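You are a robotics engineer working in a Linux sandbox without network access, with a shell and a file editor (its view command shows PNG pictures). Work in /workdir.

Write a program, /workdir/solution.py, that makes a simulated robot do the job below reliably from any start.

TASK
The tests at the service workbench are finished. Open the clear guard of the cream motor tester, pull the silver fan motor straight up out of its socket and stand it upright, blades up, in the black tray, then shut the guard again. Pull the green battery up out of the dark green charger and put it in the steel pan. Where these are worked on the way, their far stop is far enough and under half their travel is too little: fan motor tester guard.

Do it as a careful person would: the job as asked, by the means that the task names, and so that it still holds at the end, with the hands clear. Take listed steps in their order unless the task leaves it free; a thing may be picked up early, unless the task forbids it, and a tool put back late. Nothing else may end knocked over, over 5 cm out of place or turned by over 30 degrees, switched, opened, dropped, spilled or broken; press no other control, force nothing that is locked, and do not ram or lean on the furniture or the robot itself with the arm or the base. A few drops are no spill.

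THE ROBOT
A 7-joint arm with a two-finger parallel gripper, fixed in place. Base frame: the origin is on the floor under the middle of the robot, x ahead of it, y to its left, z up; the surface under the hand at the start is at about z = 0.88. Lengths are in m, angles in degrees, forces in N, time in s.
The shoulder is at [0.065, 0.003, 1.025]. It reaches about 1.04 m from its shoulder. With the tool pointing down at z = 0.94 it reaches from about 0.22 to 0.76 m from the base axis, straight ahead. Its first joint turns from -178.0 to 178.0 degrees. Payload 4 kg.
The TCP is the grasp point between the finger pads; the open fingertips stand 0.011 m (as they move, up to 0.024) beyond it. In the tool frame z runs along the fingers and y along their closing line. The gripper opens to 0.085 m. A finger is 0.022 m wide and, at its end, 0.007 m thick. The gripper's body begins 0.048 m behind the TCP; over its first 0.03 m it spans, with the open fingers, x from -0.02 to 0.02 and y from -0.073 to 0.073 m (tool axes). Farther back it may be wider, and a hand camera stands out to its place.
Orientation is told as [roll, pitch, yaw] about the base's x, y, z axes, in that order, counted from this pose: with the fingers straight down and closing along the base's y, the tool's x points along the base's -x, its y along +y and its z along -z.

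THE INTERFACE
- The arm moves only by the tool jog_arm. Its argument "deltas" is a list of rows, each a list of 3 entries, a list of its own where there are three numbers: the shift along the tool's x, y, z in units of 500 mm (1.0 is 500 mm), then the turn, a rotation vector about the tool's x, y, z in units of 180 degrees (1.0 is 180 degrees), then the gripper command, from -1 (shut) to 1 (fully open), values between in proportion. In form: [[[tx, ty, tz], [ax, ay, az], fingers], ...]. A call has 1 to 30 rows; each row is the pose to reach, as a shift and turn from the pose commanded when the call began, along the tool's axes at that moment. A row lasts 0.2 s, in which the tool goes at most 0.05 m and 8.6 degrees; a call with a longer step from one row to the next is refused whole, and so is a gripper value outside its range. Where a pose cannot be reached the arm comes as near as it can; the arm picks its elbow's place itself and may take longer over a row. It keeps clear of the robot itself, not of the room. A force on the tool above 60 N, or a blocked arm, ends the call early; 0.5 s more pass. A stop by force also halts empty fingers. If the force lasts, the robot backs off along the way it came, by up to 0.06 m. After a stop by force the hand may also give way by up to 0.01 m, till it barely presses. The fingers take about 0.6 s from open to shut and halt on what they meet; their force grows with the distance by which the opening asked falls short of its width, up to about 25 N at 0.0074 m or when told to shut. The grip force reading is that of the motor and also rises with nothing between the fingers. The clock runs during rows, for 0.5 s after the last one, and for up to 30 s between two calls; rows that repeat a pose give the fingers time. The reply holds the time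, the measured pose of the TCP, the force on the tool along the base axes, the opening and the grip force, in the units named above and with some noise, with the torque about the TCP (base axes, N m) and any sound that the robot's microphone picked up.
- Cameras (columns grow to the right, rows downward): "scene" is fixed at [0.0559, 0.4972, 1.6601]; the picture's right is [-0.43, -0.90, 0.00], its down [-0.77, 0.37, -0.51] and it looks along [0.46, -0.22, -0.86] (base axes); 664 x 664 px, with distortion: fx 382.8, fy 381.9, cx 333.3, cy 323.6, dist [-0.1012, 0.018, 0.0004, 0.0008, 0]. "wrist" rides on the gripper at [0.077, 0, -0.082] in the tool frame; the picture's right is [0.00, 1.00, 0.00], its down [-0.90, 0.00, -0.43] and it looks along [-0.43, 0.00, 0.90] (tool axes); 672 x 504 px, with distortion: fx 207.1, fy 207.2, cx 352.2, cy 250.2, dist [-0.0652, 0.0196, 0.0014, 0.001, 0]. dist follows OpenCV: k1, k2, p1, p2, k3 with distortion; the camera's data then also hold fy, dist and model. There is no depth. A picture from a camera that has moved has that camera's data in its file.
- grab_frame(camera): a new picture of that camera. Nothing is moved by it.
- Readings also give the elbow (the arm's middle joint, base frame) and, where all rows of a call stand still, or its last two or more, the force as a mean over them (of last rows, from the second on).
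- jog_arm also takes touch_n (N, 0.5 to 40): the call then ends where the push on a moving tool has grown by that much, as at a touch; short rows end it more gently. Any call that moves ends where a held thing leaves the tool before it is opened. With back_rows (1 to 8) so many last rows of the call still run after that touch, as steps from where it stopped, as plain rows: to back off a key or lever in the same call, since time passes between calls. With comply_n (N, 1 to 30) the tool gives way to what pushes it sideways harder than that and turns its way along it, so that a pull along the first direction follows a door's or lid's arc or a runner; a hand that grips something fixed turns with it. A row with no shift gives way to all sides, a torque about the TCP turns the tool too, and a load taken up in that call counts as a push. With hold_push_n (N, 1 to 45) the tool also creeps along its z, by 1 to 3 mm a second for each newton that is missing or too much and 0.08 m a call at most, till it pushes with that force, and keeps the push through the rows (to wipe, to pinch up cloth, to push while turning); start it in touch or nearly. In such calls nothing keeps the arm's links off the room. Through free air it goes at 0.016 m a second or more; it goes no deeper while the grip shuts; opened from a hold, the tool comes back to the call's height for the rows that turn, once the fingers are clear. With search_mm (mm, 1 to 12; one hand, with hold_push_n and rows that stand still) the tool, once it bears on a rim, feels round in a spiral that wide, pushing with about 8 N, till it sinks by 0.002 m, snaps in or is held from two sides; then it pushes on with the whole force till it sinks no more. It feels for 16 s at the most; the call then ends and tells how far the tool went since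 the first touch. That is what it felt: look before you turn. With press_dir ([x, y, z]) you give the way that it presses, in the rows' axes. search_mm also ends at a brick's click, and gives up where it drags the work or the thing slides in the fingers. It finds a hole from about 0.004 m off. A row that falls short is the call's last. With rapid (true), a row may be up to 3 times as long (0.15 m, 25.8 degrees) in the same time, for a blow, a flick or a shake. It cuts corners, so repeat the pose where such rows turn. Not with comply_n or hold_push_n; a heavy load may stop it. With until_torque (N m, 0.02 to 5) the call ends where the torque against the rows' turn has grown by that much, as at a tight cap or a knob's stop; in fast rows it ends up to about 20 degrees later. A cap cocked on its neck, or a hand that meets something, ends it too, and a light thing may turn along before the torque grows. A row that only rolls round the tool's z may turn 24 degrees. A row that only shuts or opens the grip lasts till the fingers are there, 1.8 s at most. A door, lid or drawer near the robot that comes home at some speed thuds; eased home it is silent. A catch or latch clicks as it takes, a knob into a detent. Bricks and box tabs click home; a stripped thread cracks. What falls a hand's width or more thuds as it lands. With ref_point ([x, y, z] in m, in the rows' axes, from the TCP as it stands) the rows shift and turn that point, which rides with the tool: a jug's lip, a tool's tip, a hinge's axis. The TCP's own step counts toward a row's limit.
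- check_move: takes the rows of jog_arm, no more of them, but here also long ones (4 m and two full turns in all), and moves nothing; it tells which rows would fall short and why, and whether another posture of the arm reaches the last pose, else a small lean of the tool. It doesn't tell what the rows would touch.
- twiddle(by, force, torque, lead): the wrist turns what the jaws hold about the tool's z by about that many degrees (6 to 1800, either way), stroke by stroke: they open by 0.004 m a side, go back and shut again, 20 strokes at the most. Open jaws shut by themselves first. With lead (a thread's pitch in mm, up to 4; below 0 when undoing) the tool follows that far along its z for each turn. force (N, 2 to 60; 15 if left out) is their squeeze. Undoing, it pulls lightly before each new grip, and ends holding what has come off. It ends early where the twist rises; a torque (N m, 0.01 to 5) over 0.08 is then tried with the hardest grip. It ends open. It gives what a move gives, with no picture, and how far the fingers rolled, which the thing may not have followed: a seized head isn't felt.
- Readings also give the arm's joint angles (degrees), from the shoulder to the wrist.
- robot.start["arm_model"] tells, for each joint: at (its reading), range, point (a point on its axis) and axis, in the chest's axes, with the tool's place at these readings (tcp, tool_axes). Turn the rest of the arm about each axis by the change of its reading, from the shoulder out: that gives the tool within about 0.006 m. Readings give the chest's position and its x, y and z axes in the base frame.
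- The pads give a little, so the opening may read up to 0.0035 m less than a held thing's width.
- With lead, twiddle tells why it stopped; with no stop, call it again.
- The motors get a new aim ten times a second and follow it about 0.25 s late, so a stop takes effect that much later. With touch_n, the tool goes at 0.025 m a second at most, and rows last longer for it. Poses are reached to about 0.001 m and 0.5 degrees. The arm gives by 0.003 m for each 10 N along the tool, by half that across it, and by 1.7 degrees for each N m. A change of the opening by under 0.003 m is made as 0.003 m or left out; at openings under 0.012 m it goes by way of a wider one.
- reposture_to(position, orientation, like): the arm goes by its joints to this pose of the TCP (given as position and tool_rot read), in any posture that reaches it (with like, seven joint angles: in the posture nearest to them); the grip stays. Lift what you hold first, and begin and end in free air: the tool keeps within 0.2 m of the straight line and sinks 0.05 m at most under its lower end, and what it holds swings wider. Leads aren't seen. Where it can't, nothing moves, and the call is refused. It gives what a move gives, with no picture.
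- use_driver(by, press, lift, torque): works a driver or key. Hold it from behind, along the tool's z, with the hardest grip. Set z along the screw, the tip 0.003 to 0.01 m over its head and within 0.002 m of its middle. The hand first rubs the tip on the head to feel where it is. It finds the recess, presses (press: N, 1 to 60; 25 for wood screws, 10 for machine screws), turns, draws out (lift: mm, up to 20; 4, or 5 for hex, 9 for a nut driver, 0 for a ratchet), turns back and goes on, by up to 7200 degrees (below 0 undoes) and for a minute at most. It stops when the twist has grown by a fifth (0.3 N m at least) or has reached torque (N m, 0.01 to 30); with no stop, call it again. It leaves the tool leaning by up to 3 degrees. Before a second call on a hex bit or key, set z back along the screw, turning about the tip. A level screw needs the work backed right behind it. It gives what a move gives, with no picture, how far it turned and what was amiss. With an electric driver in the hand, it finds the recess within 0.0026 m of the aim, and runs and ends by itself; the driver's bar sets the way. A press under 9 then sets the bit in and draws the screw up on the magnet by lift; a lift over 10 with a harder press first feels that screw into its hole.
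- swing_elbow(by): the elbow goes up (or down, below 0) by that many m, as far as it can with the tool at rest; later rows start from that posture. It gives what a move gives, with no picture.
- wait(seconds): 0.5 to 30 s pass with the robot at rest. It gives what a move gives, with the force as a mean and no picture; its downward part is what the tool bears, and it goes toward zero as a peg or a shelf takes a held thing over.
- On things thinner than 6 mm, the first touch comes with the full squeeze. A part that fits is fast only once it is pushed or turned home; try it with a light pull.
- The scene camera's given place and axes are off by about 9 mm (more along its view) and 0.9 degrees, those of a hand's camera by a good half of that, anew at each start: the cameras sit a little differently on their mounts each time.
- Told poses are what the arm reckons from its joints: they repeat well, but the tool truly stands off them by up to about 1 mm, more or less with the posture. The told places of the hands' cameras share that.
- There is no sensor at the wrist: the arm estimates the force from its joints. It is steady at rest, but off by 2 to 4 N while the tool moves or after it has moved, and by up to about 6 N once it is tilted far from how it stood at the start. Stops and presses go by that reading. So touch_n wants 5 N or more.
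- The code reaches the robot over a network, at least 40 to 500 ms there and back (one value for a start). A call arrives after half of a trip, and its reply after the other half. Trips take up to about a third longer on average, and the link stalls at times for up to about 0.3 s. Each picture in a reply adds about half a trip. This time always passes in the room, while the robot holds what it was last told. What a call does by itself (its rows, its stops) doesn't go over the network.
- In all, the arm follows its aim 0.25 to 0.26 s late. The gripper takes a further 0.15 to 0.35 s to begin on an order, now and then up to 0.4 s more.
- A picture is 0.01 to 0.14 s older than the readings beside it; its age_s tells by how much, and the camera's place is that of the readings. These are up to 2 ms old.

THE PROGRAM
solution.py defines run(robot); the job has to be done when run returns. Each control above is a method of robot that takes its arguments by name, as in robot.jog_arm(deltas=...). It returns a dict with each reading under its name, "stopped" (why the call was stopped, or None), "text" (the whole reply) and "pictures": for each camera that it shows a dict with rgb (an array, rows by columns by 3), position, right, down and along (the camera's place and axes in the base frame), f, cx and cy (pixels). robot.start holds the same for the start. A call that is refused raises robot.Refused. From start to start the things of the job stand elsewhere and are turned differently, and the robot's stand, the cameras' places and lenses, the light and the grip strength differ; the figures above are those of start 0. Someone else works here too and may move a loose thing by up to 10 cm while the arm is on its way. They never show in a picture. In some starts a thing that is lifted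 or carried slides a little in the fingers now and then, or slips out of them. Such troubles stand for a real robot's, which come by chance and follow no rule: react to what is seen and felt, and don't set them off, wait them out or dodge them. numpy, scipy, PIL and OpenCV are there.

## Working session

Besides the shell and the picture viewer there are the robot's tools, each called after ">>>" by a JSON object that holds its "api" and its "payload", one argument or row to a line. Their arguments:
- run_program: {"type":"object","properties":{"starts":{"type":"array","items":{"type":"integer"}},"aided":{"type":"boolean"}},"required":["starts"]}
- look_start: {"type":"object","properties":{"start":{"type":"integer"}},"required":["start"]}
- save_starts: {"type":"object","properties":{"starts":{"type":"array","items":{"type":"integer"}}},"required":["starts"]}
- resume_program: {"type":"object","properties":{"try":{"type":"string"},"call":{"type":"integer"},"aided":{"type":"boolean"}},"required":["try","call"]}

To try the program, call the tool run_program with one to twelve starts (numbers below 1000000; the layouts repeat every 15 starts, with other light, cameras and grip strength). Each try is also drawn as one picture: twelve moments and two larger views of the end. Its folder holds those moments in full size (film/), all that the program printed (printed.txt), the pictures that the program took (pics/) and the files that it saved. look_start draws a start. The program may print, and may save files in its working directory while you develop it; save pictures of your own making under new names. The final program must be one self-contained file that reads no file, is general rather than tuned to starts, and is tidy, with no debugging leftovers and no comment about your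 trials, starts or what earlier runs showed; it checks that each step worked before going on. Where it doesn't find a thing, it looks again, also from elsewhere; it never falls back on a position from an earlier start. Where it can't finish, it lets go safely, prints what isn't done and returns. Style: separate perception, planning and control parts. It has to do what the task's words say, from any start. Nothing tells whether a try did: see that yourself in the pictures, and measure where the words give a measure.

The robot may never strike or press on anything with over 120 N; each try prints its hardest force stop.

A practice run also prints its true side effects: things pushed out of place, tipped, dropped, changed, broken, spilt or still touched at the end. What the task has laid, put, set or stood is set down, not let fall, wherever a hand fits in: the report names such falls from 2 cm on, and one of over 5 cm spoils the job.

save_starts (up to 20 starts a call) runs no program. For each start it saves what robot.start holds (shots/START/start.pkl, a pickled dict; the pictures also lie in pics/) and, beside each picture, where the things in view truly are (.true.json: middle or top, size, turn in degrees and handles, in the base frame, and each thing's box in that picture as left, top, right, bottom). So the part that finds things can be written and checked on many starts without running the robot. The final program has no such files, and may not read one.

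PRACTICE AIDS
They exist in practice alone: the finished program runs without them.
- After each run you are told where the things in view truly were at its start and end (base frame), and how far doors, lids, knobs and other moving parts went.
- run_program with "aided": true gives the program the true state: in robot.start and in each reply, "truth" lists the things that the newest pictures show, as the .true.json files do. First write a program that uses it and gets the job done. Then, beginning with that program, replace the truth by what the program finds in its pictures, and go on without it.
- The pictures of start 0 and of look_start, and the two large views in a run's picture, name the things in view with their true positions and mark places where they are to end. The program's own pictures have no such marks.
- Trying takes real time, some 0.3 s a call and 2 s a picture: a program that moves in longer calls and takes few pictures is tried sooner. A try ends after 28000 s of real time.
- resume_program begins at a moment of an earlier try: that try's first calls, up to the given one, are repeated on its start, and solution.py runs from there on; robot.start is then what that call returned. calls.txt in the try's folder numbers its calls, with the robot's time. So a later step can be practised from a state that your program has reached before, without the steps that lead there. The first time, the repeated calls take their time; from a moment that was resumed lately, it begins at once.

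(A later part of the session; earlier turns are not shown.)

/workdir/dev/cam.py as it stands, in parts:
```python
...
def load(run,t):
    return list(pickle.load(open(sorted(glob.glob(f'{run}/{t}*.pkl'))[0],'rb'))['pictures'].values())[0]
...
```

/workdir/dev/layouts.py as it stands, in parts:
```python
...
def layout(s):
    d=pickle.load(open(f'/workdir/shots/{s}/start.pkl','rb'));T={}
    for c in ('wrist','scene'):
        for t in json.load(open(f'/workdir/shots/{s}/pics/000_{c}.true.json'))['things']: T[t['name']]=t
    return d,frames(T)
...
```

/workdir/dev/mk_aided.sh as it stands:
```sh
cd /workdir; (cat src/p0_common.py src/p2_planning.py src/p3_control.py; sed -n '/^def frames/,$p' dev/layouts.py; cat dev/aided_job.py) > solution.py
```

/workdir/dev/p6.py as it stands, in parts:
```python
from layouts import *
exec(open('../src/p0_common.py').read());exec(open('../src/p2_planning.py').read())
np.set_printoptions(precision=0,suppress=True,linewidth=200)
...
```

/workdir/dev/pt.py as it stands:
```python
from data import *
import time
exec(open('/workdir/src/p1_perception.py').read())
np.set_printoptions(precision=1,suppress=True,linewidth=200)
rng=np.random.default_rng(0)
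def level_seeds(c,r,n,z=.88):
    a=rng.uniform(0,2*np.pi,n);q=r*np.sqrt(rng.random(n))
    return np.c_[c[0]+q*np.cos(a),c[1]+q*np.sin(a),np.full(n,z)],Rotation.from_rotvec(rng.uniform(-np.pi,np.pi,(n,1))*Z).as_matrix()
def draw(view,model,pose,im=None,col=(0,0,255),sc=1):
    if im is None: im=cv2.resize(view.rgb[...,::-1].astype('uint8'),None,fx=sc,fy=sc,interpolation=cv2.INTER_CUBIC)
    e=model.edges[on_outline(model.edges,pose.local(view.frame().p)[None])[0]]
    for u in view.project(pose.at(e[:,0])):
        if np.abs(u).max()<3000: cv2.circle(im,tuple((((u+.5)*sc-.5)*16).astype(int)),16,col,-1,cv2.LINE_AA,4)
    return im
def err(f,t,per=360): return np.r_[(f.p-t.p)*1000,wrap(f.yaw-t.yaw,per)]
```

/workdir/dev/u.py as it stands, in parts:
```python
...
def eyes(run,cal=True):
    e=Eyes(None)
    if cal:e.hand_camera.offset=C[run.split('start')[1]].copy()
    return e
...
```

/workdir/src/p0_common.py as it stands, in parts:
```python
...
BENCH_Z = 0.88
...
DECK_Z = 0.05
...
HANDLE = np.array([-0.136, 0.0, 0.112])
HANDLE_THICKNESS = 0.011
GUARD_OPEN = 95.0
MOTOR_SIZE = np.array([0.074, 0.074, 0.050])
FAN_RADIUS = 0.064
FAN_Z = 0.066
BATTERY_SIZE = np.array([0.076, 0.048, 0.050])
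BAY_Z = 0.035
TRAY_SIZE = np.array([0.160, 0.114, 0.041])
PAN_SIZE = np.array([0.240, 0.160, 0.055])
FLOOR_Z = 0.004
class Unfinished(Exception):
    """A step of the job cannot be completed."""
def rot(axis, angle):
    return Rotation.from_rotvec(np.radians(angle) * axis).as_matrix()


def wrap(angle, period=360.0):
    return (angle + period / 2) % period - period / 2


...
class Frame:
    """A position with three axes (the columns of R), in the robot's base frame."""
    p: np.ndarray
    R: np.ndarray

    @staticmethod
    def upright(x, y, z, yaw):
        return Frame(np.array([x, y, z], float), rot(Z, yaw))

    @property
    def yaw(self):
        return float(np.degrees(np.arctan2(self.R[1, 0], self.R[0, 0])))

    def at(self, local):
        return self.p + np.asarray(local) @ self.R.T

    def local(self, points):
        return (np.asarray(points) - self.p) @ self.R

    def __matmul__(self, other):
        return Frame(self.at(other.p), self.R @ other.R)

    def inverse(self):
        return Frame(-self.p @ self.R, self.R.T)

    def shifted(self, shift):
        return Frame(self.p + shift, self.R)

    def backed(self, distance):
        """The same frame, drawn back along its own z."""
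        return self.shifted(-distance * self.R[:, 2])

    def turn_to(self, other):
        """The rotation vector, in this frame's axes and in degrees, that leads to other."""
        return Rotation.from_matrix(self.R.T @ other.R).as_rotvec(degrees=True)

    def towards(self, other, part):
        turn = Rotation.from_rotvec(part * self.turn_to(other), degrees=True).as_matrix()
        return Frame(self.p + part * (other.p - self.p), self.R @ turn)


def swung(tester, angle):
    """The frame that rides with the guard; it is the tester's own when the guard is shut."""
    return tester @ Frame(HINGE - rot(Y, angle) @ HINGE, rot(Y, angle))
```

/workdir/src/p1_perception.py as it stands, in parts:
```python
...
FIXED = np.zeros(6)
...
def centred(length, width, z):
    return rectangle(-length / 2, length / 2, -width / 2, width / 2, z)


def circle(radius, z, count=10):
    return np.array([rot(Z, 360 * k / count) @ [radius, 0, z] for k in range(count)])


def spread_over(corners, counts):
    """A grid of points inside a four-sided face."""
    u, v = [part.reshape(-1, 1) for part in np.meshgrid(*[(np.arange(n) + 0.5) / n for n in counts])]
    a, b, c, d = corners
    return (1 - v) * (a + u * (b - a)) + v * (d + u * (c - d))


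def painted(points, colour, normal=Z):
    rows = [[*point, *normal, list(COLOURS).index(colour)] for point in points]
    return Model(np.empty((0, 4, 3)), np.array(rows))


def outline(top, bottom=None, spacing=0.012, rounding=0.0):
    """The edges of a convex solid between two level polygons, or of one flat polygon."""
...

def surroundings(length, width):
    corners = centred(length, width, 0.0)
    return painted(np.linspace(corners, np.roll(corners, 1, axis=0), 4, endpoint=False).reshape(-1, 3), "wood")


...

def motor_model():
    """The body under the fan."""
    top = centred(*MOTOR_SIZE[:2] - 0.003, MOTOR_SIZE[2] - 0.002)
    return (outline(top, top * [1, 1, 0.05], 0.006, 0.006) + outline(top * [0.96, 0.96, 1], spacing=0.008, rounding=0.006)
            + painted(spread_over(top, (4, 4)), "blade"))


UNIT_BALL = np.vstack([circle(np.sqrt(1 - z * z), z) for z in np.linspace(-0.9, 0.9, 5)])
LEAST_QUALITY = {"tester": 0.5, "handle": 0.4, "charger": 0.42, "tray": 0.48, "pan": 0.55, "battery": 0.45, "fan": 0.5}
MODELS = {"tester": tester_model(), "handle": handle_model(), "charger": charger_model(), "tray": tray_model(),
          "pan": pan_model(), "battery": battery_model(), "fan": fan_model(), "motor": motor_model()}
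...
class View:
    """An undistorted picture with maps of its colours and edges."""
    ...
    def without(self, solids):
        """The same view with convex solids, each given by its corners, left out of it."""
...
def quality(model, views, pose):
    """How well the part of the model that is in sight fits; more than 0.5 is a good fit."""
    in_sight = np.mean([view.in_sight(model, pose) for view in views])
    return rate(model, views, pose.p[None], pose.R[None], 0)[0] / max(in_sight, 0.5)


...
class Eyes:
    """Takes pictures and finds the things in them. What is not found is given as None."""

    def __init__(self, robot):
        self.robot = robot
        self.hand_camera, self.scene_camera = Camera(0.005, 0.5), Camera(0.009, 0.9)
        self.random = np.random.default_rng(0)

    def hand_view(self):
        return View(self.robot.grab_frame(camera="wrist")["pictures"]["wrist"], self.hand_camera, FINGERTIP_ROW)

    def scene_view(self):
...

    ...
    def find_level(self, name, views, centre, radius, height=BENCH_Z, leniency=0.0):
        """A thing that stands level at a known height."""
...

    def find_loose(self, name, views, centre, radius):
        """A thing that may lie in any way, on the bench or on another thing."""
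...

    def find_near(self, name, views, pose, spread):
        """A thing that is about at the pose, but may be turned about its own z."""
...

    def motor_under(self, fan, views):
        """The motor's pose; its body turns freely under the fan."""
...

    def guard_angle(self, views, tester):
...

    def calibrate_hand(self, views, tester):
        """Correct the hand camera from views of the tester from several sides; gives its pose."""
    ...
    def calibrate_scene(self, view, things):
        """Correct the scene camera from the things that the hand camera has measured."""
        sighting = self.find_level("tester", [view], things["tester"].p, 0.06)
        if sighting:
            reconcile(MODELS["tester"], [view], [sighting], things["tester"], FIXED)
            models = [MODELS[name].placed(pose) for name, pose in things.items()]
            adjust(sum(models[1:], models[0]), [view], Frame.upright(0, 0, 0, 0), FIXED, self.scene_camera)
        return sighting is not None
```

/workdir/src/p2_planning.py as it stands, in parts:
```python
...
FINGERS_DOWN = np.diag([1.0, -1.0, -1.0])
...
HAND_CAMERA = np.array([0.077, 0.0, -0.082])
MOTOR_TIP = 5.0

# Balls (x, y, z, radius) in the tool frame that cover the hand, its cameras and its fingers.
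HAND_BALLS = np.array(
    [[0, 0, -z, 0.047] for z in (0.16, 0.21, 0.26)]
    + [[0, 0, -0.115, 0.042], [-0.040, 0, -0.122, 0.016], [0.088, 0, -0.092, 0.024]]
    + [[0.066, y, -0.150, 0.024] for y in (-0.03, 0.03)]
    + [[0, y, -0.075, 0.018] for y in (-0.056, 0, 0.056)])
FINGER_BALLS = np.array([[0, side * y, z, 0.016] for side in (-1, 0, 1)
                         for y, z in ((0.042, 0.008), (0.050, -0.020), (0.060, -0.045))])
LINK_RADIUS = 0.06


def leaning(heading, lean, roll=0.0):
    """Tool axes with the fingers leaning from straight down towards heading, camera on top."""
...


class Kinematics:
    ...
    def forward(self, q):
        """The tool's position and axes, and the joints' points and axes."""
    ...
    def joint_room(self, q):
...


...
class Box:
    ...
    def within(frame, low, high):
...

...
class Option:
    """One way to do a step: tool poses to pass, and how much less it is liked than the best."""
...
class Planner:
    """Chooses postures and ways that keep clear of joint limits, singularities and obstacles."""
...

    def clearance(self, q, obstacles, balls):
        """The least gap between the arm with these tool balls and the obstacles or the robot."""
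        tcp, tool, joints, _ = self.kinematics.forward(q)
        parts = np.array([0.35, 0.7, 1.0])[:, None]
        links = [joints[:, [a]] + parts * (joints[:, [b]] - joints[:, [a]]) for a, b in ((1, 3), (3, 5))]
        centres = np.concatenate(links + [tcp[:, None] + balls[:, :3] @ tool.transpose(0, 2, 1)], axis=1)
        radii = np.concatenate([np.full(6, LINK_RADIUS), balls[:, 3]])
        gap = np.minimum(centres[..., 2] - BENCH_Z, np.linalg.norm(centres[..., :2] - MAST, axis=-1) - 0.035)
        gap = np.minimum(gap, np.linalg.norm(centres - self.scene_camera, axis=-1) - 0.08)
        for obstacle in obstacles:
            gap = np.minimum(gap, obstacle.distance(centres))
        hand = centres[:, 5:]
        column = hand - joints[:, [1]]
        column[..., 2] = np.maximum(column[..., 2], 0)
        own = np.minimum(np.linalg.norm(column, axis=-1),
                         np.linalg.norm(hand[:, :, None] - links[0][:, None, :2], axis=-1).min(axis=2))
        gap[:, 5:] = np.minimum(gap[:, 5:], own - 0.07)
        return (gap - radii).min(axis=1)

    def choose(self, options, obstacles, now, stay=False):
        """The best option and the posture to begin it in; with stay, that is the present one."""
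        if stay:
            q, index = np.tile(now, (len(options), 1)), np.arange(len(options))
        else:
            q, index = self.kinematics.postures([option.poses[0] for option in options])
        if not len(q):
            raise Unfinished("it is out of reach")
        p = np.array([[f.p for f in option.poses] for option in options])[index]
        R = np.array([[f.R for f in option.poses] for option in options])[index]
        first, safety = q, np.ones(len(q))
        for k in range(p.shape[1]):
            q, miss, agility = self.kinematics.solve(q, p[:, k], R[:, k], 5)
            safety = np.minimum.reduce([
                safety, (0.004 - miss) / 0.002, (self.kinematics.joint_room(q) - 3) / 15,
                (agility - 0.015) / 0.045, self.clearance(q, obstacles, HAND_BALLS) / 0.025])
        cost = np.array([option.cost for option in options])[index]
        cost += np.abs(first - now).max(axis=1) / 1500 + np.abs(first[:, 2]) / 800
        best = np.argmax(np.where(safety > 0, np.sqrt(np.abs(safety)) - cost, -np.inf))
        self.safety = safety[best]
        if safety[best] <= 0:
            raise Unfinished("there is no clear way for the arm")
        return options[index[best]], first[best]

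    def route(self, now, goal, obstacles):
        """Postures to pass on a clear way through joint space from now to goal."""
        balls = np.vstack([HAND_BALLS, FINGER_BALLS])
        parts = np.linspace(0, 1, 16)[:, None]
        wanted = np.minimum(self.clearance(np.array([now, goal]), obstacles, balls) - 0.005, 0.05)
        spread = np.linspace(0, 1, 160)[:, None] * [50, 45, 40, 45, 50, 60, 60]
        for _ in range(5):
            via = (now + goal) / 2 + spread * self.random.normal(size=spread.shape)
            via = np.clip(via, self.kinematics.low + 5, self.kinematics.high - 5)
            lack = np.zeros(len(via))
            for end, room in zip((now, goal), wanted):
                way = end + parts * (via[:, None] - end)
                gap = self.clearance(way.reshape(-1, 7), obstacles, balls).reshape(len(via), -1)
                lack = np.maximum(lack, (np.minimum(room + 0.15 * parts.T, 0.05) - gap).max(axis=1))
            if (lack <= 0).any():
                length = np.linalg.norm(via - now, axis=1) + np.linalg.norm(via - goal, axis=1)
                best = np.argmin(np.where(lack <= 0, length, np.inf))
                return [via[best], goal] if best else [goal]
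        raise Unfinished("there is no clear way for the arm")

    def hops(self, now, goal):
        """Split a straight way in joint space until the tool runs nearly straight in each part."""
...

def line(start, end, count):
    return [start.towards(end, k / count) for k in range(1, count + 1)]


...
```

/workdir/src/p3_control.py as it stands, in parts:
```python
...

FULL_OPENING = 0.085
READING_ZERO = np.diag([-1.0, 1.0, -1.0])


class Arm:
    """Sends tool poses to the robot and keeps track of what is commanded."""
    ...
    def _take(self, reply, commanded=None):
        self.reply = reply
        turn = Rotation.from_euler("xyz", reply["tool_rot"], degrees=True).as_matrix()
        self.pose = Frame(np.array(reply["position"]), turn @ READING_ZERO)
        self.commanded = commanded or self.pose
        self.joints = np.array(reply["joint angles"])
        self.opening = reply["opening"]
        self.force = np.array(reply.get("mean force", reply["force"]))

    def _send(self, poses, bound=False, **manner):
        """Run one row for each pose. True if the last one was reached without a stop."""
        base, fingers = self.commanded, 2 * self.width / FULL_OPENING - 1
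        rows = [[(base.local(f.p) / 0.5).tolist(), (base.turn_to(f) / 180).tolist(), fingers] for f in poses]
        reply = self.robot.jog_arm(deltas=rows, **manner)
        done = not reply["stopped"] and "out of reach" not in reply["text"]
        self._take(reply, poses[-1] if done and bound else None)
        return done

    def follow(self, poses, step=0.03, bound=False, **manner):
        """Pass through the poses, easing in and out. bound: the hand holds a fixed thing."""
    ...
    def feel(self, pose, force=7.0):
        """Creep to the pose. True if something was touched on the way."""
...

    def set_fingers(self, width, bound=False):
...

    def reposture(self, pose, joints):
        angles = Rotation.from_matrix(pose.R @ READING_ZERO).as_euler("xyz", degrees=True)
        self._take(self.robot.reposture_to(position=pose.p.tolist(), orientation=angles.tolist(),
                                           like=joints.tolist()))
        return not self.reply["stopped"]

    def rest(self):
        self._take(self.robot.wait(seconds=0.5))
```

```bash
cd /workdir && python - <<'EOF'
s=open('src/p1_perception.py').read()
a=s.index('def motor_model');b=s.index('UNIT_BALL')
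s=s[:a]+'''def motor_model():
    """The body under the fan, with the highlights along its rounded top."""
    top = centred(0.072, 0.072, 0.048)
    model = outline(top, top * [1, 1, 0.05], 0.004, 0.007) + painted(spread_over(top, (4, 4)), "blade")
    for width, z in ((0.064, 0.050), (0.072, 0.045)):
        model += outline(centred(width, width, z), spacing=0.007, rounding=0.007)
    return model


'''+s[b:]
s=s.replace('UNIT_BALL = np.vstack([circle(np.sqrt(1 - z * z), z) for z in np.linspace(-0.9, 0.9, 5)])\n','')
s=s.replace('''def surroundings(''','''def ball(centre, radius):
    return centre + radius * np.vstack([circle(np.sqrt(1 - z * z), z) for z in np.linspace(-0.9, 0.9, 5)])


def motor_solids(fan):
    """Convex solids that cover the motor under a fan."""
    return [fan.at(circle(FAN_RADIUS + 0.004, 0)), fan.at(np.vstack([circle(0.05, -FAN_Z), circle(0.05, -0.016)]))]


def battery_solids(battery):
    return [battery.at(np.array(list(itertools.product((-0.55, 0.55), repeat=3))) * BATTERY_SIZE)]


def surroundings(''')
open('src/p1_perception.py','w').write(s)

s=open('src/p0_common.py').read()
s=s.replace('''    def at(self, local):''','''    @property
    def tilt(self):
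        return float(np.degrees(np.arccos(np.clip(self.R[2, 2], -1, 1))))

    def levelled(self):
        """The same frame, stood upright by the least turn."""
        return Frame(self.p, Rotation.align_vectors(Z, self.R[:, 2])[0].as_matrix() @ self.R)

    def at(self, local):''')
s=s.replace('''    def backed(self''','''    def at_height(self, z):
        return self.shifted((z - self.p[2]) * Z)

    def backed(self''')
s=s.replace('''    def turn_to(self''','''    def distance(self, other):
        return float(np.linalg.norm(self.p - other.p))

    def turn_to(self''')
s=s.replace('''def swung(''','''BASE = Frame.upright(0, 0, 0, 0)


def swung(''')
open('src/p0_common.py','w').write(s)
s=open('src/p1_perception.py').read().replace("[view], Frame.upright(0, 0, 0, 0), FIXED","[view], BASE, FIXED");open('src/p1_perception.py','w').write(s)

s=open('src/p2_planning.py').read()
s=s.replace("MOTOR_TIP = 5.0\n","FULL_OPENING = 0.085\nMOTOR_CARRY_Z = BENCH_Z + 0.080\nBATTERY_CARRY_Z = BENCH_Z + 0.095\n")
a=s.index('FINGER_BALLS =');b=s.index('LINK_RADIUS =')
s=s[:a]+'''FINGER_BALLS = np.array([[0, side * y, z, 0.016] for side in (-1, 0, 1)
                         for y, z in ((0.042, 0.008), (0.050, -0.020), (0.060, -0.045))])
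TOOL_BALLS = np.vstack([HAND_BALLS, FINGER_BALLS])
'''+s[b:]
s=s.replace('''    @staticmethod
    def standing(frame, size):
        return Box.within(frame, size * [-0.5, -0.5, 0], size * [0.5, 0.5, 1])

''','')
a=s.index('    def clearance(');b=s.index('        gap = np.minimum(centres[..., 2] - BENCH_Z')
s=s[:a]+'''    def body(self, q, balls):
        """The centres and radii of balls along the arm's two long links, then of these tool balls."""
        tcp, tool, joints, _ = self.kinematics.forward(q)
        parts = np.linspace(0, 1, 6)[1:, None]
        links = [joints[:, [a]] + parts * (joints[:, [b]] - joints[:, [a]]) for a, b in ((1, 3), (3, 5))]
        centres = np.concatenate(links + [tcp[:, None] + balls[:, :3] @ tool.transpose(0, 2, 1)], axis=1)
        return centres, np.concatenate([np.full(10, LINK_RADIUS), balls[:, 3]])

    def clearance(self, q, obstacles, balls):
        """The least gap between the arm with these tool balls and the obstacles or the robot."""
        centres, radii = self.body(q, balls)
'''+s[b:]
a=s.index('        hand = centres[:, 5:]');b=s.index('        return (gap - radii)')
s=s[:a]+'''        upper_arm, hand = centres[:, None, :4], centres[:, 9:]
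        column = hand - self.kinematics.points[1] * Z - self.kinematics.points[0] * (X + Y)
        column[..., 2] = np.maximum(column[..., 2], 0)
        own = np.minimum(np.linalg.norm(column, axis=-1), np.linalg.norm(hand[:, :, None] - upper_arm, axis=-1).min(axis=2))
        gap[:, 9:] = np.minimum(gap[:, 9:], own - 0.07)
'''+s[b:]
s=s.replace("def choose(self, options, obstacles, now, stay=False):","def choose(self, options, obstacles, now, balls=HAND_BALLS, stay=False):")
s=s.replace('''        if stay:
            q, index''','''        if not options:
            raise Unfinished("there is no room for the fingers")
        if stay:
            q, index''')
s=s.replace("(self.kinematics.joint_room(q) - 3) / 15","(self.kinematics.joint_room(q) - 3) / 12").replace("self.clearance(q, obstacles, HAND_BALLS) / 0.025","self.clearance(q, obstacles, balls) / 0.025")
s=s.replace("        balls = np.vstack([HAND_BALLS, FINGER_BALLS])\n        parts","        parts").replace("np.array([now, goal]), obstacles, balls)","np.array([now, goal]), obstacles, TOOL_BALLS)").replace("way.reshape(-1, 7), obstacles, balls)","way.reshape(-1, 7), obstacles, TOOL_BALLS)")
a=s.index('def line(start')
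s=s[:a]+'''# ---- What is in the way

def walls(frame, size):
    for axis, side in itertools.product((0, 1), (-1, 1)):
        low, high = size * [-0.5, -0.5, 0], size * [0.5, 0.5, 1]
        low[axis], high[axis] = side * size[axis] / 2 + np.array([-0.002, 0.002])
        yield Box.within(frame, low, high)


def controls(things):
    """The keys and switches, which nothing may touch or fall on."""
    extents = {"tester": ([-0.19, -0.115, 0], [-0.15, -0.02, DECK_Z + 0.012]),
               "charger": ([-0.066, -0.165, 0], [-0.026, -0.138, BAY_Z + 0.012])}
    return [Box.within(things[name], *extent) for name, extent in extents.items() if name in things]


def obstacles_of(things, guard_angle):
    """Boxes round the things that are known. The room well behind the tester counts as a wall."""
    boxes = controls(things)
    if "tester" in things:
        boxes += [Box.within(things["tester"], [-0.208, -0.128, 0], [0.128, 0.128, DECK_Z]),
                  Box.within(things["tester"], [0.17, -0.1, 0], [1, 2, 0.15]),
                  Box.within(things["tester"], [0.29, -2, 0], [1, 2, 2])]
    if "tester" in things and guard_angle is not None:
        guard = swung(things["tester"], guard_angle)
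        boxes += [Box.within(guard, [-0.105, -0.105, DECK_Z], [0.105, 0.105, 0.156]),
                  Box.within(guard, [-0.142, -0.056, 0.106], [-0.105, 0.056, 0.118])]
    if "charger" in things:
        boxes.append(Box.within(things["charger"], [-0.108, -0.167, 0], [0.058, 0.046, BAY_Z]))
    for name, size in (("tray", TRAY_SIZE), ("pan", PAN_SIZE)):
        if name in things:
            boxes += walls(things[name], size)
    return boxes


# Between steps the arm stays above whatever else stands on the bench.
CLUTTER = Box.within(BASE, [-2, -2, 0], [2, 2, BENCH_Z + 0.12])


# ---- Looking, and working the guard

def look_options(point, distance, headings=range(0, 360, 30), best_lean=0):
    """Poses from which the hand camera sees the point above the fingers."""
    options = []
    for heading, lean in itertools.product(headings, (-10, 5, 20, 35)):
        R = leaning(heading, lean)
        pose = Frame(point - R @ (HAND_CAMERA + distance * Z), R)
        options.append(Option([pose], abs(lean - best_lean) / 200, heading))
    return options


def handle_pose(tester, angle, style):
    """The tool's pose for holding the handle bar; the bar rolls between the pads on the arc."""
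    lean_shut, lean_open, skew, roll = style
    lean = lean_shut + (lean_open - lean_shut) * angle / GUARD_OPEN
    R = tester.R @ rot(Y, -lean) @ rot(X, skew) @ FINGERS_DOWN @ rot(Z, roll)
    return Frame(swung(tester, angle).at(HANDLE), R).backed(0.003)


def guard_options(tester, start, end):
    """Ways to take the handle at one angle of the guard and swing it to another."""
    options = []
    for style in itertools.product((35, 50, 60), (45, 55), (-25, -12, 0, 12, 25), (-90, 90)):
        arc = [handle_pose(tester, angle, style) for angle in np.linspace(start, end, 9)]
        cost = abs(style[0] - 50) / 300 + abs(style[1] - 45) / 200 + abs(style[2]) / 500
        options.append(Option([arc[0].backed(0.13)] + arc + [arc[-1].backed(0.13)], cost, style))
    return options


# ---- Taking and placing

@dataclass
class Grasp:
    """A way to take a thing. Its frame lies under the thing's middle, with x away from the hand."""
    frame: Frame
    size: np.ndarray
    approach: list  # tool poses in that frame, from clear above down to the grip
    opening: float
    carry_z: float
    cost: float

    @property
    def grip(self):
        return self.approach[-1]

    def way_in(self):
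        return [self.frame @ pose for pose in self.approach]

    def way_up(self):
        """The thing's frames as it goes straight up and is then held level."""
        middle = self.frame.at(self.size[2] / 2 * Z)
        level = Frame(middle, self.frame.R).levelled().at_height(max(self.carry_z, self.frame.p[2] + 0.03))
        room = 0.025 * min(1, self.frame.tilt / 25)
        return [self.frame.shifted((level.p[2] + self.size[2] / 2 + room - middle[2]) * Z), level]

    def finger_gap(self, obstacles):
        """How near the open fingers come to anything on the way in."""
        y = self.opening / 2
        points = [[x, side * (y + out), z] for x in (-0.011, 0.011) for side in (-1, 1)
                  for out, z in ((0.004, 0.011), (0.007, -0.01), (0.015, -0.03))]
        way = self.way_in()
        points = np.array([a.towards(b, part).at(points) for a, b in zip(way, way[1:]) for part in (0.3, 0.6, 1)])
        return min([points[..., 2].min() - BENCH_Z] + [box.distance(points).min() for box in obstacles])


def way_past(start, end, boxes):
    """Points along a short level way from start to end that avoids passing over the boxes."""
    parts = np.linspace(0, 1, 13)[1:, None]
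    bulges = [np.cross(Z, end - start) * share for share in np.linspace(-0.5, 0.5, 21)]
    ways = np.array([start + parts * (end - start) + np.sin(np.pi * parts) * bulge for bulge in bulges])
    over = sum(box.distance(ways * [1, 1, 0] + BENCH_Z * Z) < 0.045 for box in boxes)
    return ways[np.argmin(over.sum(axis=1) + 3 * np.abs(np.linspace(-1, 1, 21)))]


def deliveries(held, grip, places, things):
    """Ways to carry a thing from the frame held to one of the places and to leave it there."""
    for place, leaving, cost in places:
        way = way_past(held.p, place.at_height(held.p[2]).p, controls(things))
        for timing in (0.5, 1, 2):
            turns = wrap(place.yaw - held.yaw) * (np.arange(1, len(way) + 1) / len(way)) ** timing
            carry = [Frame(point, rot(Z, turn) @ held.R) @ grip for point, turn in zip(way, turns)]
            yield Option(carry + leaving, cost + 0.02 * (timing != 1), (carry, place))


def transfers(grasps, places, things, obstacles, failed):
    """Ways to take a thing and deliver it. Grasps like the failed ones are liked less."""
    options = []
    for grasp in grasps:
        gap = grasp.finger_gap(obstacles)
        if gap < -0.002:
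            continue
        way_in, way_up = grasp.way_in(), grasp.way_up()
        lead = way_in + [frame @ grasp.grip for frame in way_up]
        cost = grasp.cost + 30 * max(0.008 - gap, 0)
        cost += 0.3 * sum(np.linalg.norm(pose.turn_to(way_in[-1])) < 30 for pose in failed)
        options += [Option(lead + option.poses, cost + option.cost, grasp)
                    for option in deliveries(way_up[-1], grasp.grip, places(way_up[-1], grasp, things), things)]
    return options


def facing_motor(distance, height, lean):
    """A tool pose in the motor's frame, with the fingers level with each other."""
    return Frame(np.array([-distance, 0.0, height]), leaning(0, lean))


# The fingers pass under the blades, the palm stops short of them, and the way out clears the tray's rim.
MOTOR_APPROACH = [facing_motor(*step) for step in
                  ((0.125, 0.18, 55), (0.105, 0.07, 60), (0.068, 0.037, 64), (0.0255, 0.032, 64))]
MOTOR_RETREAT = [facing_motor(*step) for step in ((0.070, 0.0565, 60), (0.105, 0.080, 58), (0.100, 0.17, 35))]


def motor_grasps(motor):
    return [Grasp(motor @ Frame.upright(0, 0, 0, side), MOTOR_SIZE, MOTOR_APPROACH, FULL_OPENING, MOTOR_CARRY_Z, 0.0)
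            for side in (0, 90, 180, 270)]


def motor_landing(place, grip):
    """The tool's pose when the motor lands; it is tipped on its far edge to keep the hand off the rim."""
    lean = np.degrees(np.arccos(-grip.R[2, 2]))
    tip, edge = rot(Y, np.clip(lean - 59, 0, 20)), MOTOR_SIZE[0] / 2 * X
    return place @ Frame(edge - tip @ edge, tip) @ grip


def motor_places(held, grasp, things):
    """Places in the tray, best with the hand coming over one of its long walls."""
    for side, turn in itertools.product((0, 90, 180, 270), (-16, -8, 0, 8, 16)):
        lengthwise = side % 180 == 0
        place = things["tray"] @ Frame.upright(0, 0, FLOOR_Z, side)
        place = place @ Frame.upright(0.02 if lengthwise else 0.004, 0, 0, turn)
        if abs(wrap(place.yaw - held.yaw)) < 140:
            leaving = [motor_landing(place, grasp.grip)] + [place @ pose for pose in MOTOR_RETREAT]
            yield place, leaving, lengthwise + abs(turn) / 100 + abs(wrap(place.yaw - held.yaw)) / 1000


def battery_grasps(battery):
    """Grasps over any face that is turned upwards, best across a narrow side."""
    for turn, lean in itertools.product(Rotation.create_group("O").as_matrix(), (-25, -12, 0, 12, 25)):
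        size = np.abs(turn.T) @ BATTERY_SIZE
        frame = (battery @ Frame(np.zeros(3), turn)).backed(size[2] / 2)
        if frame.tilt < 55:
            grip = Frame((size[2] - 0.014) * Z, leaning(0, lean))
            approach = [grip.backed(distance) for distance in (0.16, 0.08, 0.04, 0.0)]
            cost = abs(lean) / 200 + frame.tilt / 200 + 0.5 * (size[1] > 0.06)
            yield Grasp(frame, size, approach, min(size[1] + 0.022, FULL_OPENING), BATTERY_CARRY_Z, cost)


def battery_places(held, grasp, things):
    for turn in (-90, -45, 0, 45, 90):
        place = Frame(things["pan"].at(FLOOR_Z * Z), rot(Z, turn) @ held.R)
        yield place, [place @ grasp.grip, (place @ grasp.grip).shifted(0.15 * Z)], abs(turn) / 500


def rests_in(point, container, size, height):
    """Whether a thing's middle is inside the container, no higher than height above its floor."""
    local = container.local(point)
    return bool((np.abs(local[:2]) < size[:2] / 2 - 0.02).all() and local[2] < FLOOR_Z + height)


'''
open('src/p2_planning.py','w').write(s)

s=open('src/p3_control.py').read()
s=s.replace("FULL_OPENING = 0.085\n","")
s=s.replace('''        reply = self.robot.jog_arm(deltas=rows, **manner)
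''','''        reply = self._call(self.robot.jog_arm, deltas=rows, **manner)
''')
s=s.replace('''    def _send(self''','''    def _call(self, control, **arguments):
        try:
            return control(**arguments)
        except self.robot.Refused as refusal:
            raise Unfinished(f"the robot refused a move: {refusal}") from refusal

    def _send(self''')
s=s.replace('''        self._take(self.robot.reposture_to(position=pose.p.tolist(), orientation=angles.tolist(),
                                           like=joints.tolist()))''','''        self._take(self._call(self.robot.reposture_to, position=pose.p.tolist(), orientation=angles.tolist(),
                              like=joints.tolist()))''')
s=s.replace('''        self.force = np.array(reply.get("mean force", reply["force"]))
''','')
s=s.replace('''    def reposture(self''','''    def holds(self, width):
        return self.width == 0 and abs(self.opening - width) < 0.007

    def lower(self, landing):
        """Lower a held thing until it bears on something; an early touch counts once it is felt twice."""
        while True:
            before = self.pose
            touched = self.feel(landing.shifted(-0.012 * Z), 6.0)
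            if not touched or self.pose.distance(before) < 0.005 or self.pose.p[2] < landing.p[2] + 0.005:
                return

    def reposture(self''')
s=s.replace("        self._take(self.robot.wait(seconds=0.5))\n","        self._take(self.robot.wait(seconds=0.5), self.commanded)\n\n")
open('src/p3_control.py','w').write(s)
EOF
cat > src/p4_job.py <<'EOF'
# ======================================================================================
# The job
# ======================================================================================

ATTEMPTS = 6
HANDLE_OPENING = 0.032
LOOK_DISTANCE = {"tester": 0.36, "charger": 0.29, "tray": 0.30, "pan": 0.33}


def require(condition, trouble):
    if not condition:
        raise Unfinished(trouble)


class Job:
    def __init__(self, robot):
        self.arm, self.eyes, self.planner = Arm(robot), Eyes(robot), Planner(robot.start)
        self.overview = View(robot.start["pictures"]["scene"], self.eyes.scene_camera)
        self.scene_calibrated = False
        self.things = {}
        self.guard = 0.0
        self.engaged = False  # the hand is down among the things
        self.load = None      # the grasp in which a thing is held

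    # ---- Getting about

    def obstacles(self):
        return obstacles_of(self.things, self.guard)

    def go(self, options, obstacles=None, balls=HAND_BALLS):
        """Choose one of the options and bring the empty hand to its first pose."""
        option, posture = self.planner.choose(options, obstacles or self.obstacles(), self.arm.joints, balls)
        for via in self.planner.route(self.arm.joints, posture, self.obstacles() + [CLUTTER]):
            for hop in self.planner.hops(self.arm.joints, via):
                require(self.arm.reposture(self.planner.kinematics.pose(hop), hop), "the arm was stopped")
        return option

    def let_go(self):
        """Put down whatever is held, right where the hand is, and draw the hand clear."""
        arm = self.arm
        if self.load and arm.opening > 0.02:
            arm.lower(arm.pose.at_height(BENCH_Z + self.load.grip.p[2]))
        if self.engaged:
            if arm.width == 0 and arm.opening > 0.004:
                arm.set_fingers(min(arm.opening + 0.02, FULL_OPENING))
            arm.feel(arm.pose.backed(0.05), 10.0)
            arm.follow([arm.pose.backed(0.04), arm.pose.backed(0.05).shifted(0.07 * Z)])
            arm.set_fingers(FULL_OPENING)
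        self.load, self.engaged = None, False

    # ---- Looking

    def view(self):
        self.arm.rest()
        return self.eyes.hand_view()

    def looks(self, point, distance, count=1, headings=range(0, 360, 30), best_lean=0):
        """Views of the point from up to count different sides, as far as the arm gets there."""
        views = []
        while len(views) < count:
            try:
                heading = self.go(look_options(point, distance, headings, best_lean), balls=TOOL_BALLS).detail
            except Unfinished:
                break
            views.append(self.view())
            headings = [other for other in headings if abs(wrap(other - heading)) > 80]
        return views

    def survey(self):
        """Ever more views of the room: first from the scene camera, then from all round the robot."""
        yield self.overview
        yield self.eyes.scene_view()
        for bearing in (0, -50, 50, -100, 100, -150, 150):
            for view in self.looks(rot(Z, bearing) @ (0.45 * X) + BENCH_Z * Z, 0.45):
                yield view
                yield self.eyes.scene_view()

    def guesses(self, name):
        if name in self.things:
            yield self.things[name]
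        for view in self.survey():
            yield self.eyes.find_level(name, [view], 0.1 * X, 0.8, leniency=0.05)

    def locate(self, name, hidden=()):
        """Measure a thing on the bench from close by, with the hidden solids left out of the picture."""
        for guess in filter(None, self.guesses(name)):
            for _ in range(2):
                views = [view.without(hidden) for view in self.looks(guess.at(0.03 * Z), LOOK_DISTANCE[name])]
                pose = views and self.eyes.find_level(name, views, guess.p, 0.15)
                if not pose:
                    break
                self.things[name] = pose
                if pose.distance(guess) < 0.05:
                    return views
                guess = pose
        raise Unfinished(f"the {name} was not found")

    def seek(self, name, near):
        """Find a loose thing in whatever way it lies. Gives its pose and close views of it."""
        near = near * [1, 1, 0] + (BENCH_Z + 0.05) * Z
        sweeps = [(near, 0.30, 0.15), (near, 0.40, 0.30)]
        sweeps += [(near + rot(Z, bearing) @ (0.2 * X), 0.33, 0.2) for bearing in range(0, 360, 90)]
        for point, distance, radius in sweeps:
            views = self.looks(point, distance, 3, best_lean=20)
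            pose = views and self.eyes.find_loose(name, views, point, radius)
            if pose:
                views = self.looks(pose.p, 0.24, 3, best_lean=35) or views
                pose = self.eyes.find_loose(name, views, pose.p, 0.02)
            if pose:
                return pose, views
        raise Unfinished(f"the {name} was not found")

    def has_moved(self, name, load):
        """Look past the held thing's solids whether the container is still there; note its new place."""
        views = [self.view().without(load)]
        if self.scene_calibrated:
            centres, radii = self.planner.body(self.arm.joints[None], TOOL_BALLS)
            arm = [ball(centre, radius + 0.005) for centre, radius in zip(centres[0], radii)]
            views.append(self.eyes.scene_view().without(load + arm))
        old = self.things[name]
        for view in views:
            pose = self.eyes.find_level(name, [view], old.p, 0.13)
            if pose:
                moved = pose.distance(old) > 0.012 or abs(wrap(pose.yaw - old.yaw, 180)) > 10
                if moved and quality(MODELS[name], [view], old) < quality(MODELS[name], [view], pose) - 0.15:
                    self.things[name] = pose
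                    return True
                return False
        return False

    def take_stock(self):
        """Find the things, and use the tester to correct both cameras."""
        self.locate("tester")
        for _ in range(3):
            tester = self.things["tester"]
            views = [view for distance, sides in ((0.36, (-30, 0, 30)), (0.30, (-120, -90, 90, 120)))
                     for view in self.looks(tester.at([-0.04, 0, DECK_Z]), distance, 1, tester.yaw + np.array(sides))]
            tester = len(views) == 2 and self.eyes.calibrate_hand(views, tester)
            if tester:
                break
        require(tester, "the tester could not be measured")
        self.things["tester"] = tester
        for name in ("charger", "pan", "tray"):
            self.locate(name)
        self.scene_calibrated = (self.eyes.calibrate_scene(self.overview, self.things)
                                 or self.eyes.calibrate_scene(self.eyes.scene_view(), self.things))

    # ---- The guard

    def measure_guard(self):
        tester = self.things["tester"]
        angle = self.eyes.guard_angle([self.view()], tester)
        if angle is None:
            views = self.looks(tester.at([0, 0, 0.2]), 0.35, 2, best_lean=20)
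            angle = self.eyes.guard_angle(views, tester) if views else None
        require(angle is not None, "the guard's handle was not found")
        self.guard = 0.0 if angle < 2 else GUARD_OPEN if angle > GUARD_OPEN - 3 else angle

    def swing_guard(self, goal):
        arm, tester = self.arm, self.things["tester"]
        style = self.go(guard_options(tester, self.guard, goal), obstacles_of(self.things, None)).detail
        self.measure_guard()
        arc = [handle_pose(tester, angle, style) for angle in np.linspace(self.guard, goal, 20)]
        arm.set_fingers(HANDLE_OPENING)
        self.engaged = True
        require(arm.follow([arc[0].backed(0.03)]) and not arm.feel(arc[0]), "the hand did not get to the handle")
        arm.set_fingers(0, bound=True)
        require(arm.holds(HANDLE_THICKNESS), "the fingers missed the handle")
        require(arm.follow(arc[1:-1], step=0.02, bound=True), "the guard stuck")
        beyond = handle_pose(tester, goal + (1 if goal else -2), style)
        arm.follow([beyond], step=0.003, bound=True, touch_n=15)
        arm.set_fingers(HANDLE_OPENING)
        require(arm.follow([arc[-1].backed(0.13)]), "the hand did not get off the handle")
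        arm.set_fingers(FULL_OPENING)
        self.engaged = False

    def set_guard(self, goal):
        for _ in range(ATTEMPTS):
            self.attempt(self.swing_guard, goal)
            self.measure_guard()
            if self.guard == goal:
                return
        raise Unfinished("the guard did not get there")

    def attempt(self, action, *arguments):
        """Run an action. If it goes wrong, let go and give False."""
        try:
            action(*arguments)
            return True
        except Unfinished as trouble:
            print(f"Looking again, because {trouble}.")
            self.let_go()
            return False

    # ---- Taking and placing

    def take(self, grasp):
        """From the second pose of the way in: grip the thing and lift it straight up."""
        arm, way = self.arm, grasp.way_in()
        self.failed_grasps.append(way[-1])
        arm.set_fingers(grasp.opening)
        require(arm.follow(way[1:-1]), "the hand was stopped on its way in")
        arm.feel(way[-1])
        require(arm.pose.distance(way[-1]) < 0.008, "the fingers met something on their way in")
        arm.set_fingers(0, bound=True)
        require(arm.holds(grasp.size[1]), "the fingers did not close on it squarely")
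        self.failed_grasps.pop()
        self.load = grasp
        self.move_load([frame @ grasp.grip for frame in grasp.way_up()], step=0.006, bound=True)

    def move_load(self, poses, **manner):
        arrived = self.arm.follow(poses, **manner)
        self.last_held = self.arm.pose.p
        require(self.arm.opening > self.load.size[1] - 0.012, "it slipped out of the fingers")
        require(arrived, "the arm was stopped while it carried it")

    def bring(self, places, container, solids):
        """Carry the load over the container, following that if it has been moved. Gives the place."""
        for _ in range(3):
            held = (self.arm.commanded @ self.load.grip.inverse()).levelled()
            options = list(deliveries(held, self.load.grip, places(held, self.load, self.things), self.things))
            carry, place = self.planner.choose(options, self.obstacles(), self.arm.joints, stay=True)[0].detail
            self.move_load(carry, step=0.02)
            if not self.has_moved(container, solids(self.arm.pose @ self.load.grip.inverse())):
                return place
        raise Unfinished(f"the {container} does not stay in its place")

    def set_down(self, landing, leeway):
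        """Lower the load and open the fingers, unless it bears on something more than leeway too high."""
        arm = self.arm
        self.move_load([landing.shifted(0.045 * Z)], step=0.01)
        arm.lower(landing)
        self.last_held = arm.pose.p
        require(arm.opening > self.load.size[1] - 0.012, "it slipped out of the fingers")
        if arm.pose.p[2] > landing.p[2] + leeway:
            self.move_load([landing.shifted(0.07 * Z)], step=0.01)
            return False
        arm.set_fingers(self.load.opening)
        self.load = None
        return True

    # ---- The motor

    def transfer_motor(self, motor):
        arm = self.arm
        options = transfers(motor_grasps(motor), motor_places, self.things, self.obstacles(), self.failed_grasps)
        grasp = self.go(options).detail
        views = [self.view()]
        self.engaged = True
        require(arm.follow(grasp.way_in()[1:2]), "the hand was stopped on its way in")
        expected = grasp.frame.backed(-FAN_Z)
        fan = self.eyes.find_near("fan", views + [self.view()], expected, 0.01)
        require(fan and fan.distance(expected) < 0.012, "the motor is not where it was thought to be")
        if fan.distance(expected) > 0.003:
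            grasp.frame = grasp.frame.shifted(fan.p - expected.p)
        self.take(grasp)
        for _ in range(2):
            place = self.bring(motor_places, "tray", lambda held: motor_solids(held.backed(-FAN_Z)))
            if self.set_down(motor_landing(place, self.motor_grip()), 0.015):
                break
        require(not self.load, "the motor does not go down into the tray")
        retreat = [place @ pose for pose in MOTOR_RETREAT]
        arm.feel(retreat[0], 8.0)
        require(arm.follow(retreat[1:2]), "the hand was stopped on its way out")
        self.views = [self.view()]
        require(arm.follow(retreat[2:]), "the hand was stopped on its way out")
        self.views.append(self.view())
        self.engaged, self.left = False, place.backed(-FAN_Z)

    def motor_grip(self):
        """The tool's pose in the held motor's frame, which changes if that slides in the fingers."""
        view = self.view()
        held = self.arm.pose @ self.load.grip.inverse()
        fan = self.eyes.find_near("fan", [view], held.backed(-FAN_Z), 0.02)
        if not fan:
            return self.load.grip
        tilt = Rotation.align_vectors(fan.R[:, 2], held.R[:, 2])[0].as_matrix()
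        return Frame(fan.p, tilt @ held.R).backed(FAN_Z).inverse() @ self.arm.pose

    def move_motor(self):
        motor, hidden = self.things["tester"].shifted(DECK_Z * Z), []
        self.failed_grasps, self.last_held = [], motor.p
        for _ in range(ATTEMPTS):
            self.locate("tray", hidden)
            fan = self.attempt(self.transfer_motor, motor) and self.eyes.find_near("fan", self.views, self.left, 0.03)
            if not (fan and self.motor_stands(fan, self.views)):
                fan, self.views = self.seek("fan", self.last_held)
            if self.motor_stands(fan, self.views):
                return
            motor, hidden, self.last_held = self.eyes.motor_under(fan, self.views), motor_solids(fan), fan.p
        raise Unfinished("the motor does not stand in the tray")

    def motor_stands(self, fan, views):
        tray = self.eyes.find_level("tray", [view.without(motor_solids(fan)) for view in views], fan.p, 0.07, leniency=0.15)
        return bool(tray) and fan.tilt < 7 and rests_in(fan.p, tray, TRAY_SIZE, FAN_Z + 0.01)

    # ---- The battery

    def transfer_battery(self, battery):
        arm = self.arm
        options = transfers(battery_grasps(battery), battery_places, self.things, self.obstacles(), self.failed_grasps)
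        grasp = self.go(options).detail
        self.engaged = True
        self.take(grasp)
        relation = grasp.frame.inverse() @ battery
        for _ in range(2):
            place = self.bring(battery_places, "pan", lambda held: battery_solids(held @ relation))
            if self.set_down(place @ grasp.grip, 0.038):
                break
        require(not self.load, "the battery does not go down into the pan")
        require(arm.follow([arm.pose.backed(0.04), (place @ grasp.grip).shifted(0.15 * Z)]), "the hand was stopped on its way out")
        arm.set_fingers(FULL_OPENING)
        self.engaged, self.left = False, place @ relation

    def move_battery(self):
        views = self.locate("charger")
        middle = self.things["charger"].at([-0.02, -0.05, 0])
        battery = self.eyes.find_level("battery", views, middle, 0.1, BENCH_Z + BAY_Z + BATTERY_SIZE[2] / 2)
        battery, hidden = battery or self.seek("battery", middle)[0], []
        self.failed_grasps, self.last_held = [], battery.p
        for _ in range(ATTEMPTS):
            self.locate("pan", hidden)
            done = self.attempt(self.transfer_battery, battery)
            views = self.looks(self.left.p, 0.27, 2, best_lean=20) if done else []
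            battery = views and self.eyes.find_loose("battery", views, self.left.p, 0.06)
            if not (battery and self.battery_lies(battery, views)):
                battery, views = self.seek("battery", self.last_held)
            if self.battery_lies(battery, views):
                return
            hidden, self.last_held = battery_solids(battery), battery.p
        raise Unfinished("the battery does not lie in the pan")

    def battery_lies(self, battery, views):
        pan = self.eyes.find_level("pan", [view.without(battery_solids(battery)) for view in views], battery.p, 0.12, leniency=0.1)
        return bool(pan) and rests_in(battery.p, pan, PAN_SIZE, 0.045)


def run(robot):
    job = Job(robot)
    steps = [("find the things", job.take_stock),
             ("open the guard", lambda: job.set_guard(GUARD_OPEN)),
             ("stand the motor in the tray", job.move_motor),
             ("shut the guard", lambda: job.set_guard(0.0)),
             ("put the battery in the pan", job.move_battery)]
    for index, (_, step) in enumerate(steps):
        try:
            step()
        except Unfinished as trouble:
            print(f"Stopped, because {trouble}. Not done: {'; '.join(name for name, _ in steps[index:])}.")
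            job.let_go()
            return
    print("The job is done.")
EOF
cat > dev/u5.py <<'EOF'
from u import *
exec(open('../src/p2_planning.py').read())
for s in range(15):
    d,L=layout(s);T={k:Frame.upright(*v) for k,v in L.items()};T['charger']=T['tester']@Frame.upright(.125,-.355,0,0);T['battery']=T['battery'].shifted(.025*Z)
    e=Eyes(None);v=View(d['pictures']['scene'],e.scene_camera);o=[]
    for k in('tester','charger','tray','pan'):
        e.find_level(k,[v],.1*X,.8);o.append('%s%.2f'%('' if e.raw.distance(T[k])<.04 else 'X',e.q))
    ok=e.calibrate_scene(v,{k:T[k] for k in('tester','charger','tray','pan')})
    for k in('tray','pan'):
        f=e.find_level(k,[v],T[k].p,.1);o.append('%.0f'%(1000*f.distance(T[k])) if f else '-')
    P=Planner(d);now=np.array(d['joint angles']);t=T['tester'];res=[]
    def plan(tag,opts,obs,balls=HAND_BALLS):
        t0=time.time()
        try: op,q=P.choose(opts() ,obs,now,balls);res.append('%s %.1f/%.2f'%(tag,P.safety,op.cost)+(' %.0fs'%(time.time()-t0) if time.time()-t0>2 else ''));return op
        except Unfinished: res.append(tag+' FAIL')
    obs=obstacles_of(T,0)
    for dist,sides in ((0.36, (-30, 0, 30)), (0.30, (-120, -90, 90, 120))): plan('l',lambda:look_options(t.at([-.04,0,.05]),dist,t.yaw+np.array(sides)),obs,TOOL_BALLS)
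    plan('lc',lambda:look_options(T['charger'].at(.03*Z),.29),obs,TOOL_BALLS)
    plan('g',lambda:guard_options(t,0,95),obstacles_of(T,None))
    o9=obstacles_of(T,95);op=plan('m',lambda:transfers(motor_grasps(t.shifted(.05*Z)),motor_places,T,o9,[]),o9)
    if op: res.append('side %.0f'%wrap(op.detail.frame.yaw-t.yaw))
    plan('b',lambda:transfers(battery_grasps(T['battery']),battery_places,T,obs,[]),obs)
    print(s,*o,'|',*res)
EOF
cd dev && python u5.py
```

```text
0 0.84 0.53 0.82 0.72 2 0 | l 1.0/0.10 l 1.0/0.10 lc 1.0/0.03 g 0.8/0.07 m 1.0/0.00 side 0 b 1.0/0.15
1 0.76 0.62 0.31 0.77 - 1 | l 1.0/0.10 l 1.0/0.03 lc 1.0/0.03 g 1.0/0.02 m 0.6/0.30 side 0 b 1.0/0.15
2 0.60 0.56 0.39 0.79 - 5 | l 0.9/0.03 l 1.0/0.03 lc 1.0/0.03 g 1.0/0.02 m 0.9/0.22 side 0 b 1.0/0.06
3 0.75 0.46 0.75 0.71 0 1 | l 1.0/0.10 l 1.0/0.10 lc 1.0/0.03 g 1.0/0.07 m 1.0/0.01 side 0 b 1.0/0.06
4 0.61 0.64 0.51 0.75 7 19 | l 1.0/0.10 l 1.0/0.03 lc 1.0/0.03 g 1.0/0.02 m 0.7/0.16 side 0 b 1.0/0.15
5 0.86 0.60 0.77 0.84 1 1 | l 1.0/0.10 l 1.0/0.03 lc 1.0/0.03 g 1.0/0.02 m 0.9/0.01 side 0 b 1.0/0.06
6 0.50 0.60 0.47 0.74 - 8 | l 1.0/0.03 l 1.0/0.03 lc 1.0/0.03 g 1.0/0.00 m 0.7/0.13 side 0 b 1.0/0.06
7 0.82 0.50 0.71 0.71 1 1 | l 0.9/0.03 l 1.0/0.03 lc 1.0/0.03 g 0.9/0.02 m 0.6/0.29 side 0 b 1.0/0.24
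8 0.82 0.48 0.77 0.64 2 0 | l 1.0/0.10 l 1.0/0.03 lc 1.0/0.03 g 1.0/0.02 m 0.6/0.21 side 0 b 1.0/0.24
9 0.65 0.55 0.46 0.52 - - | l 0.9/0.03 l 1.0/0.03 lc 1.0/0.03 g 1.0/0.02 m 1.0/0.01 side 0 b 1.0/0.24
10 0.86 0.49 0.75 0.63 0 1 | l 1.0/0.10 l 1.0/0.03 lc 1.0/0.03 g 1.0/0.02 m 1.0/0.08 side 0 b 1.0/0.06
11 0.85 0.53 0.77 0.70 1 1 | l 1.0/0.10 l 1.0/0.03 lc 1.0/0.03 g 1.0/0.02 m 1.0/0.00 side 0 b 1.0/0.24
12 0.70 0.58 X0.25 0.72 - 0 | l 1.0/0.03 l 1.0/0.05 lc 1.0/0.03 g 1.0/0.00 m 1.0/0.00 side 0 b 1.0/0.06
13 0.76 0.49 0.68 0.65 0 1 | l 1.0/0.10 l 1.0/0.10 lc 1.0/0.03 g 1.0/0.07 m 0.8/0.20 side 0 b 1.0/0.06
14 0.86 0.44 0.74 0.64 1 1 | l 1.0/0.03 l 1.0/0.05 lc 1.0/0.03 g 1.0/0.00 m 0.9/0.15 side 0 b 1.0/0.06
```

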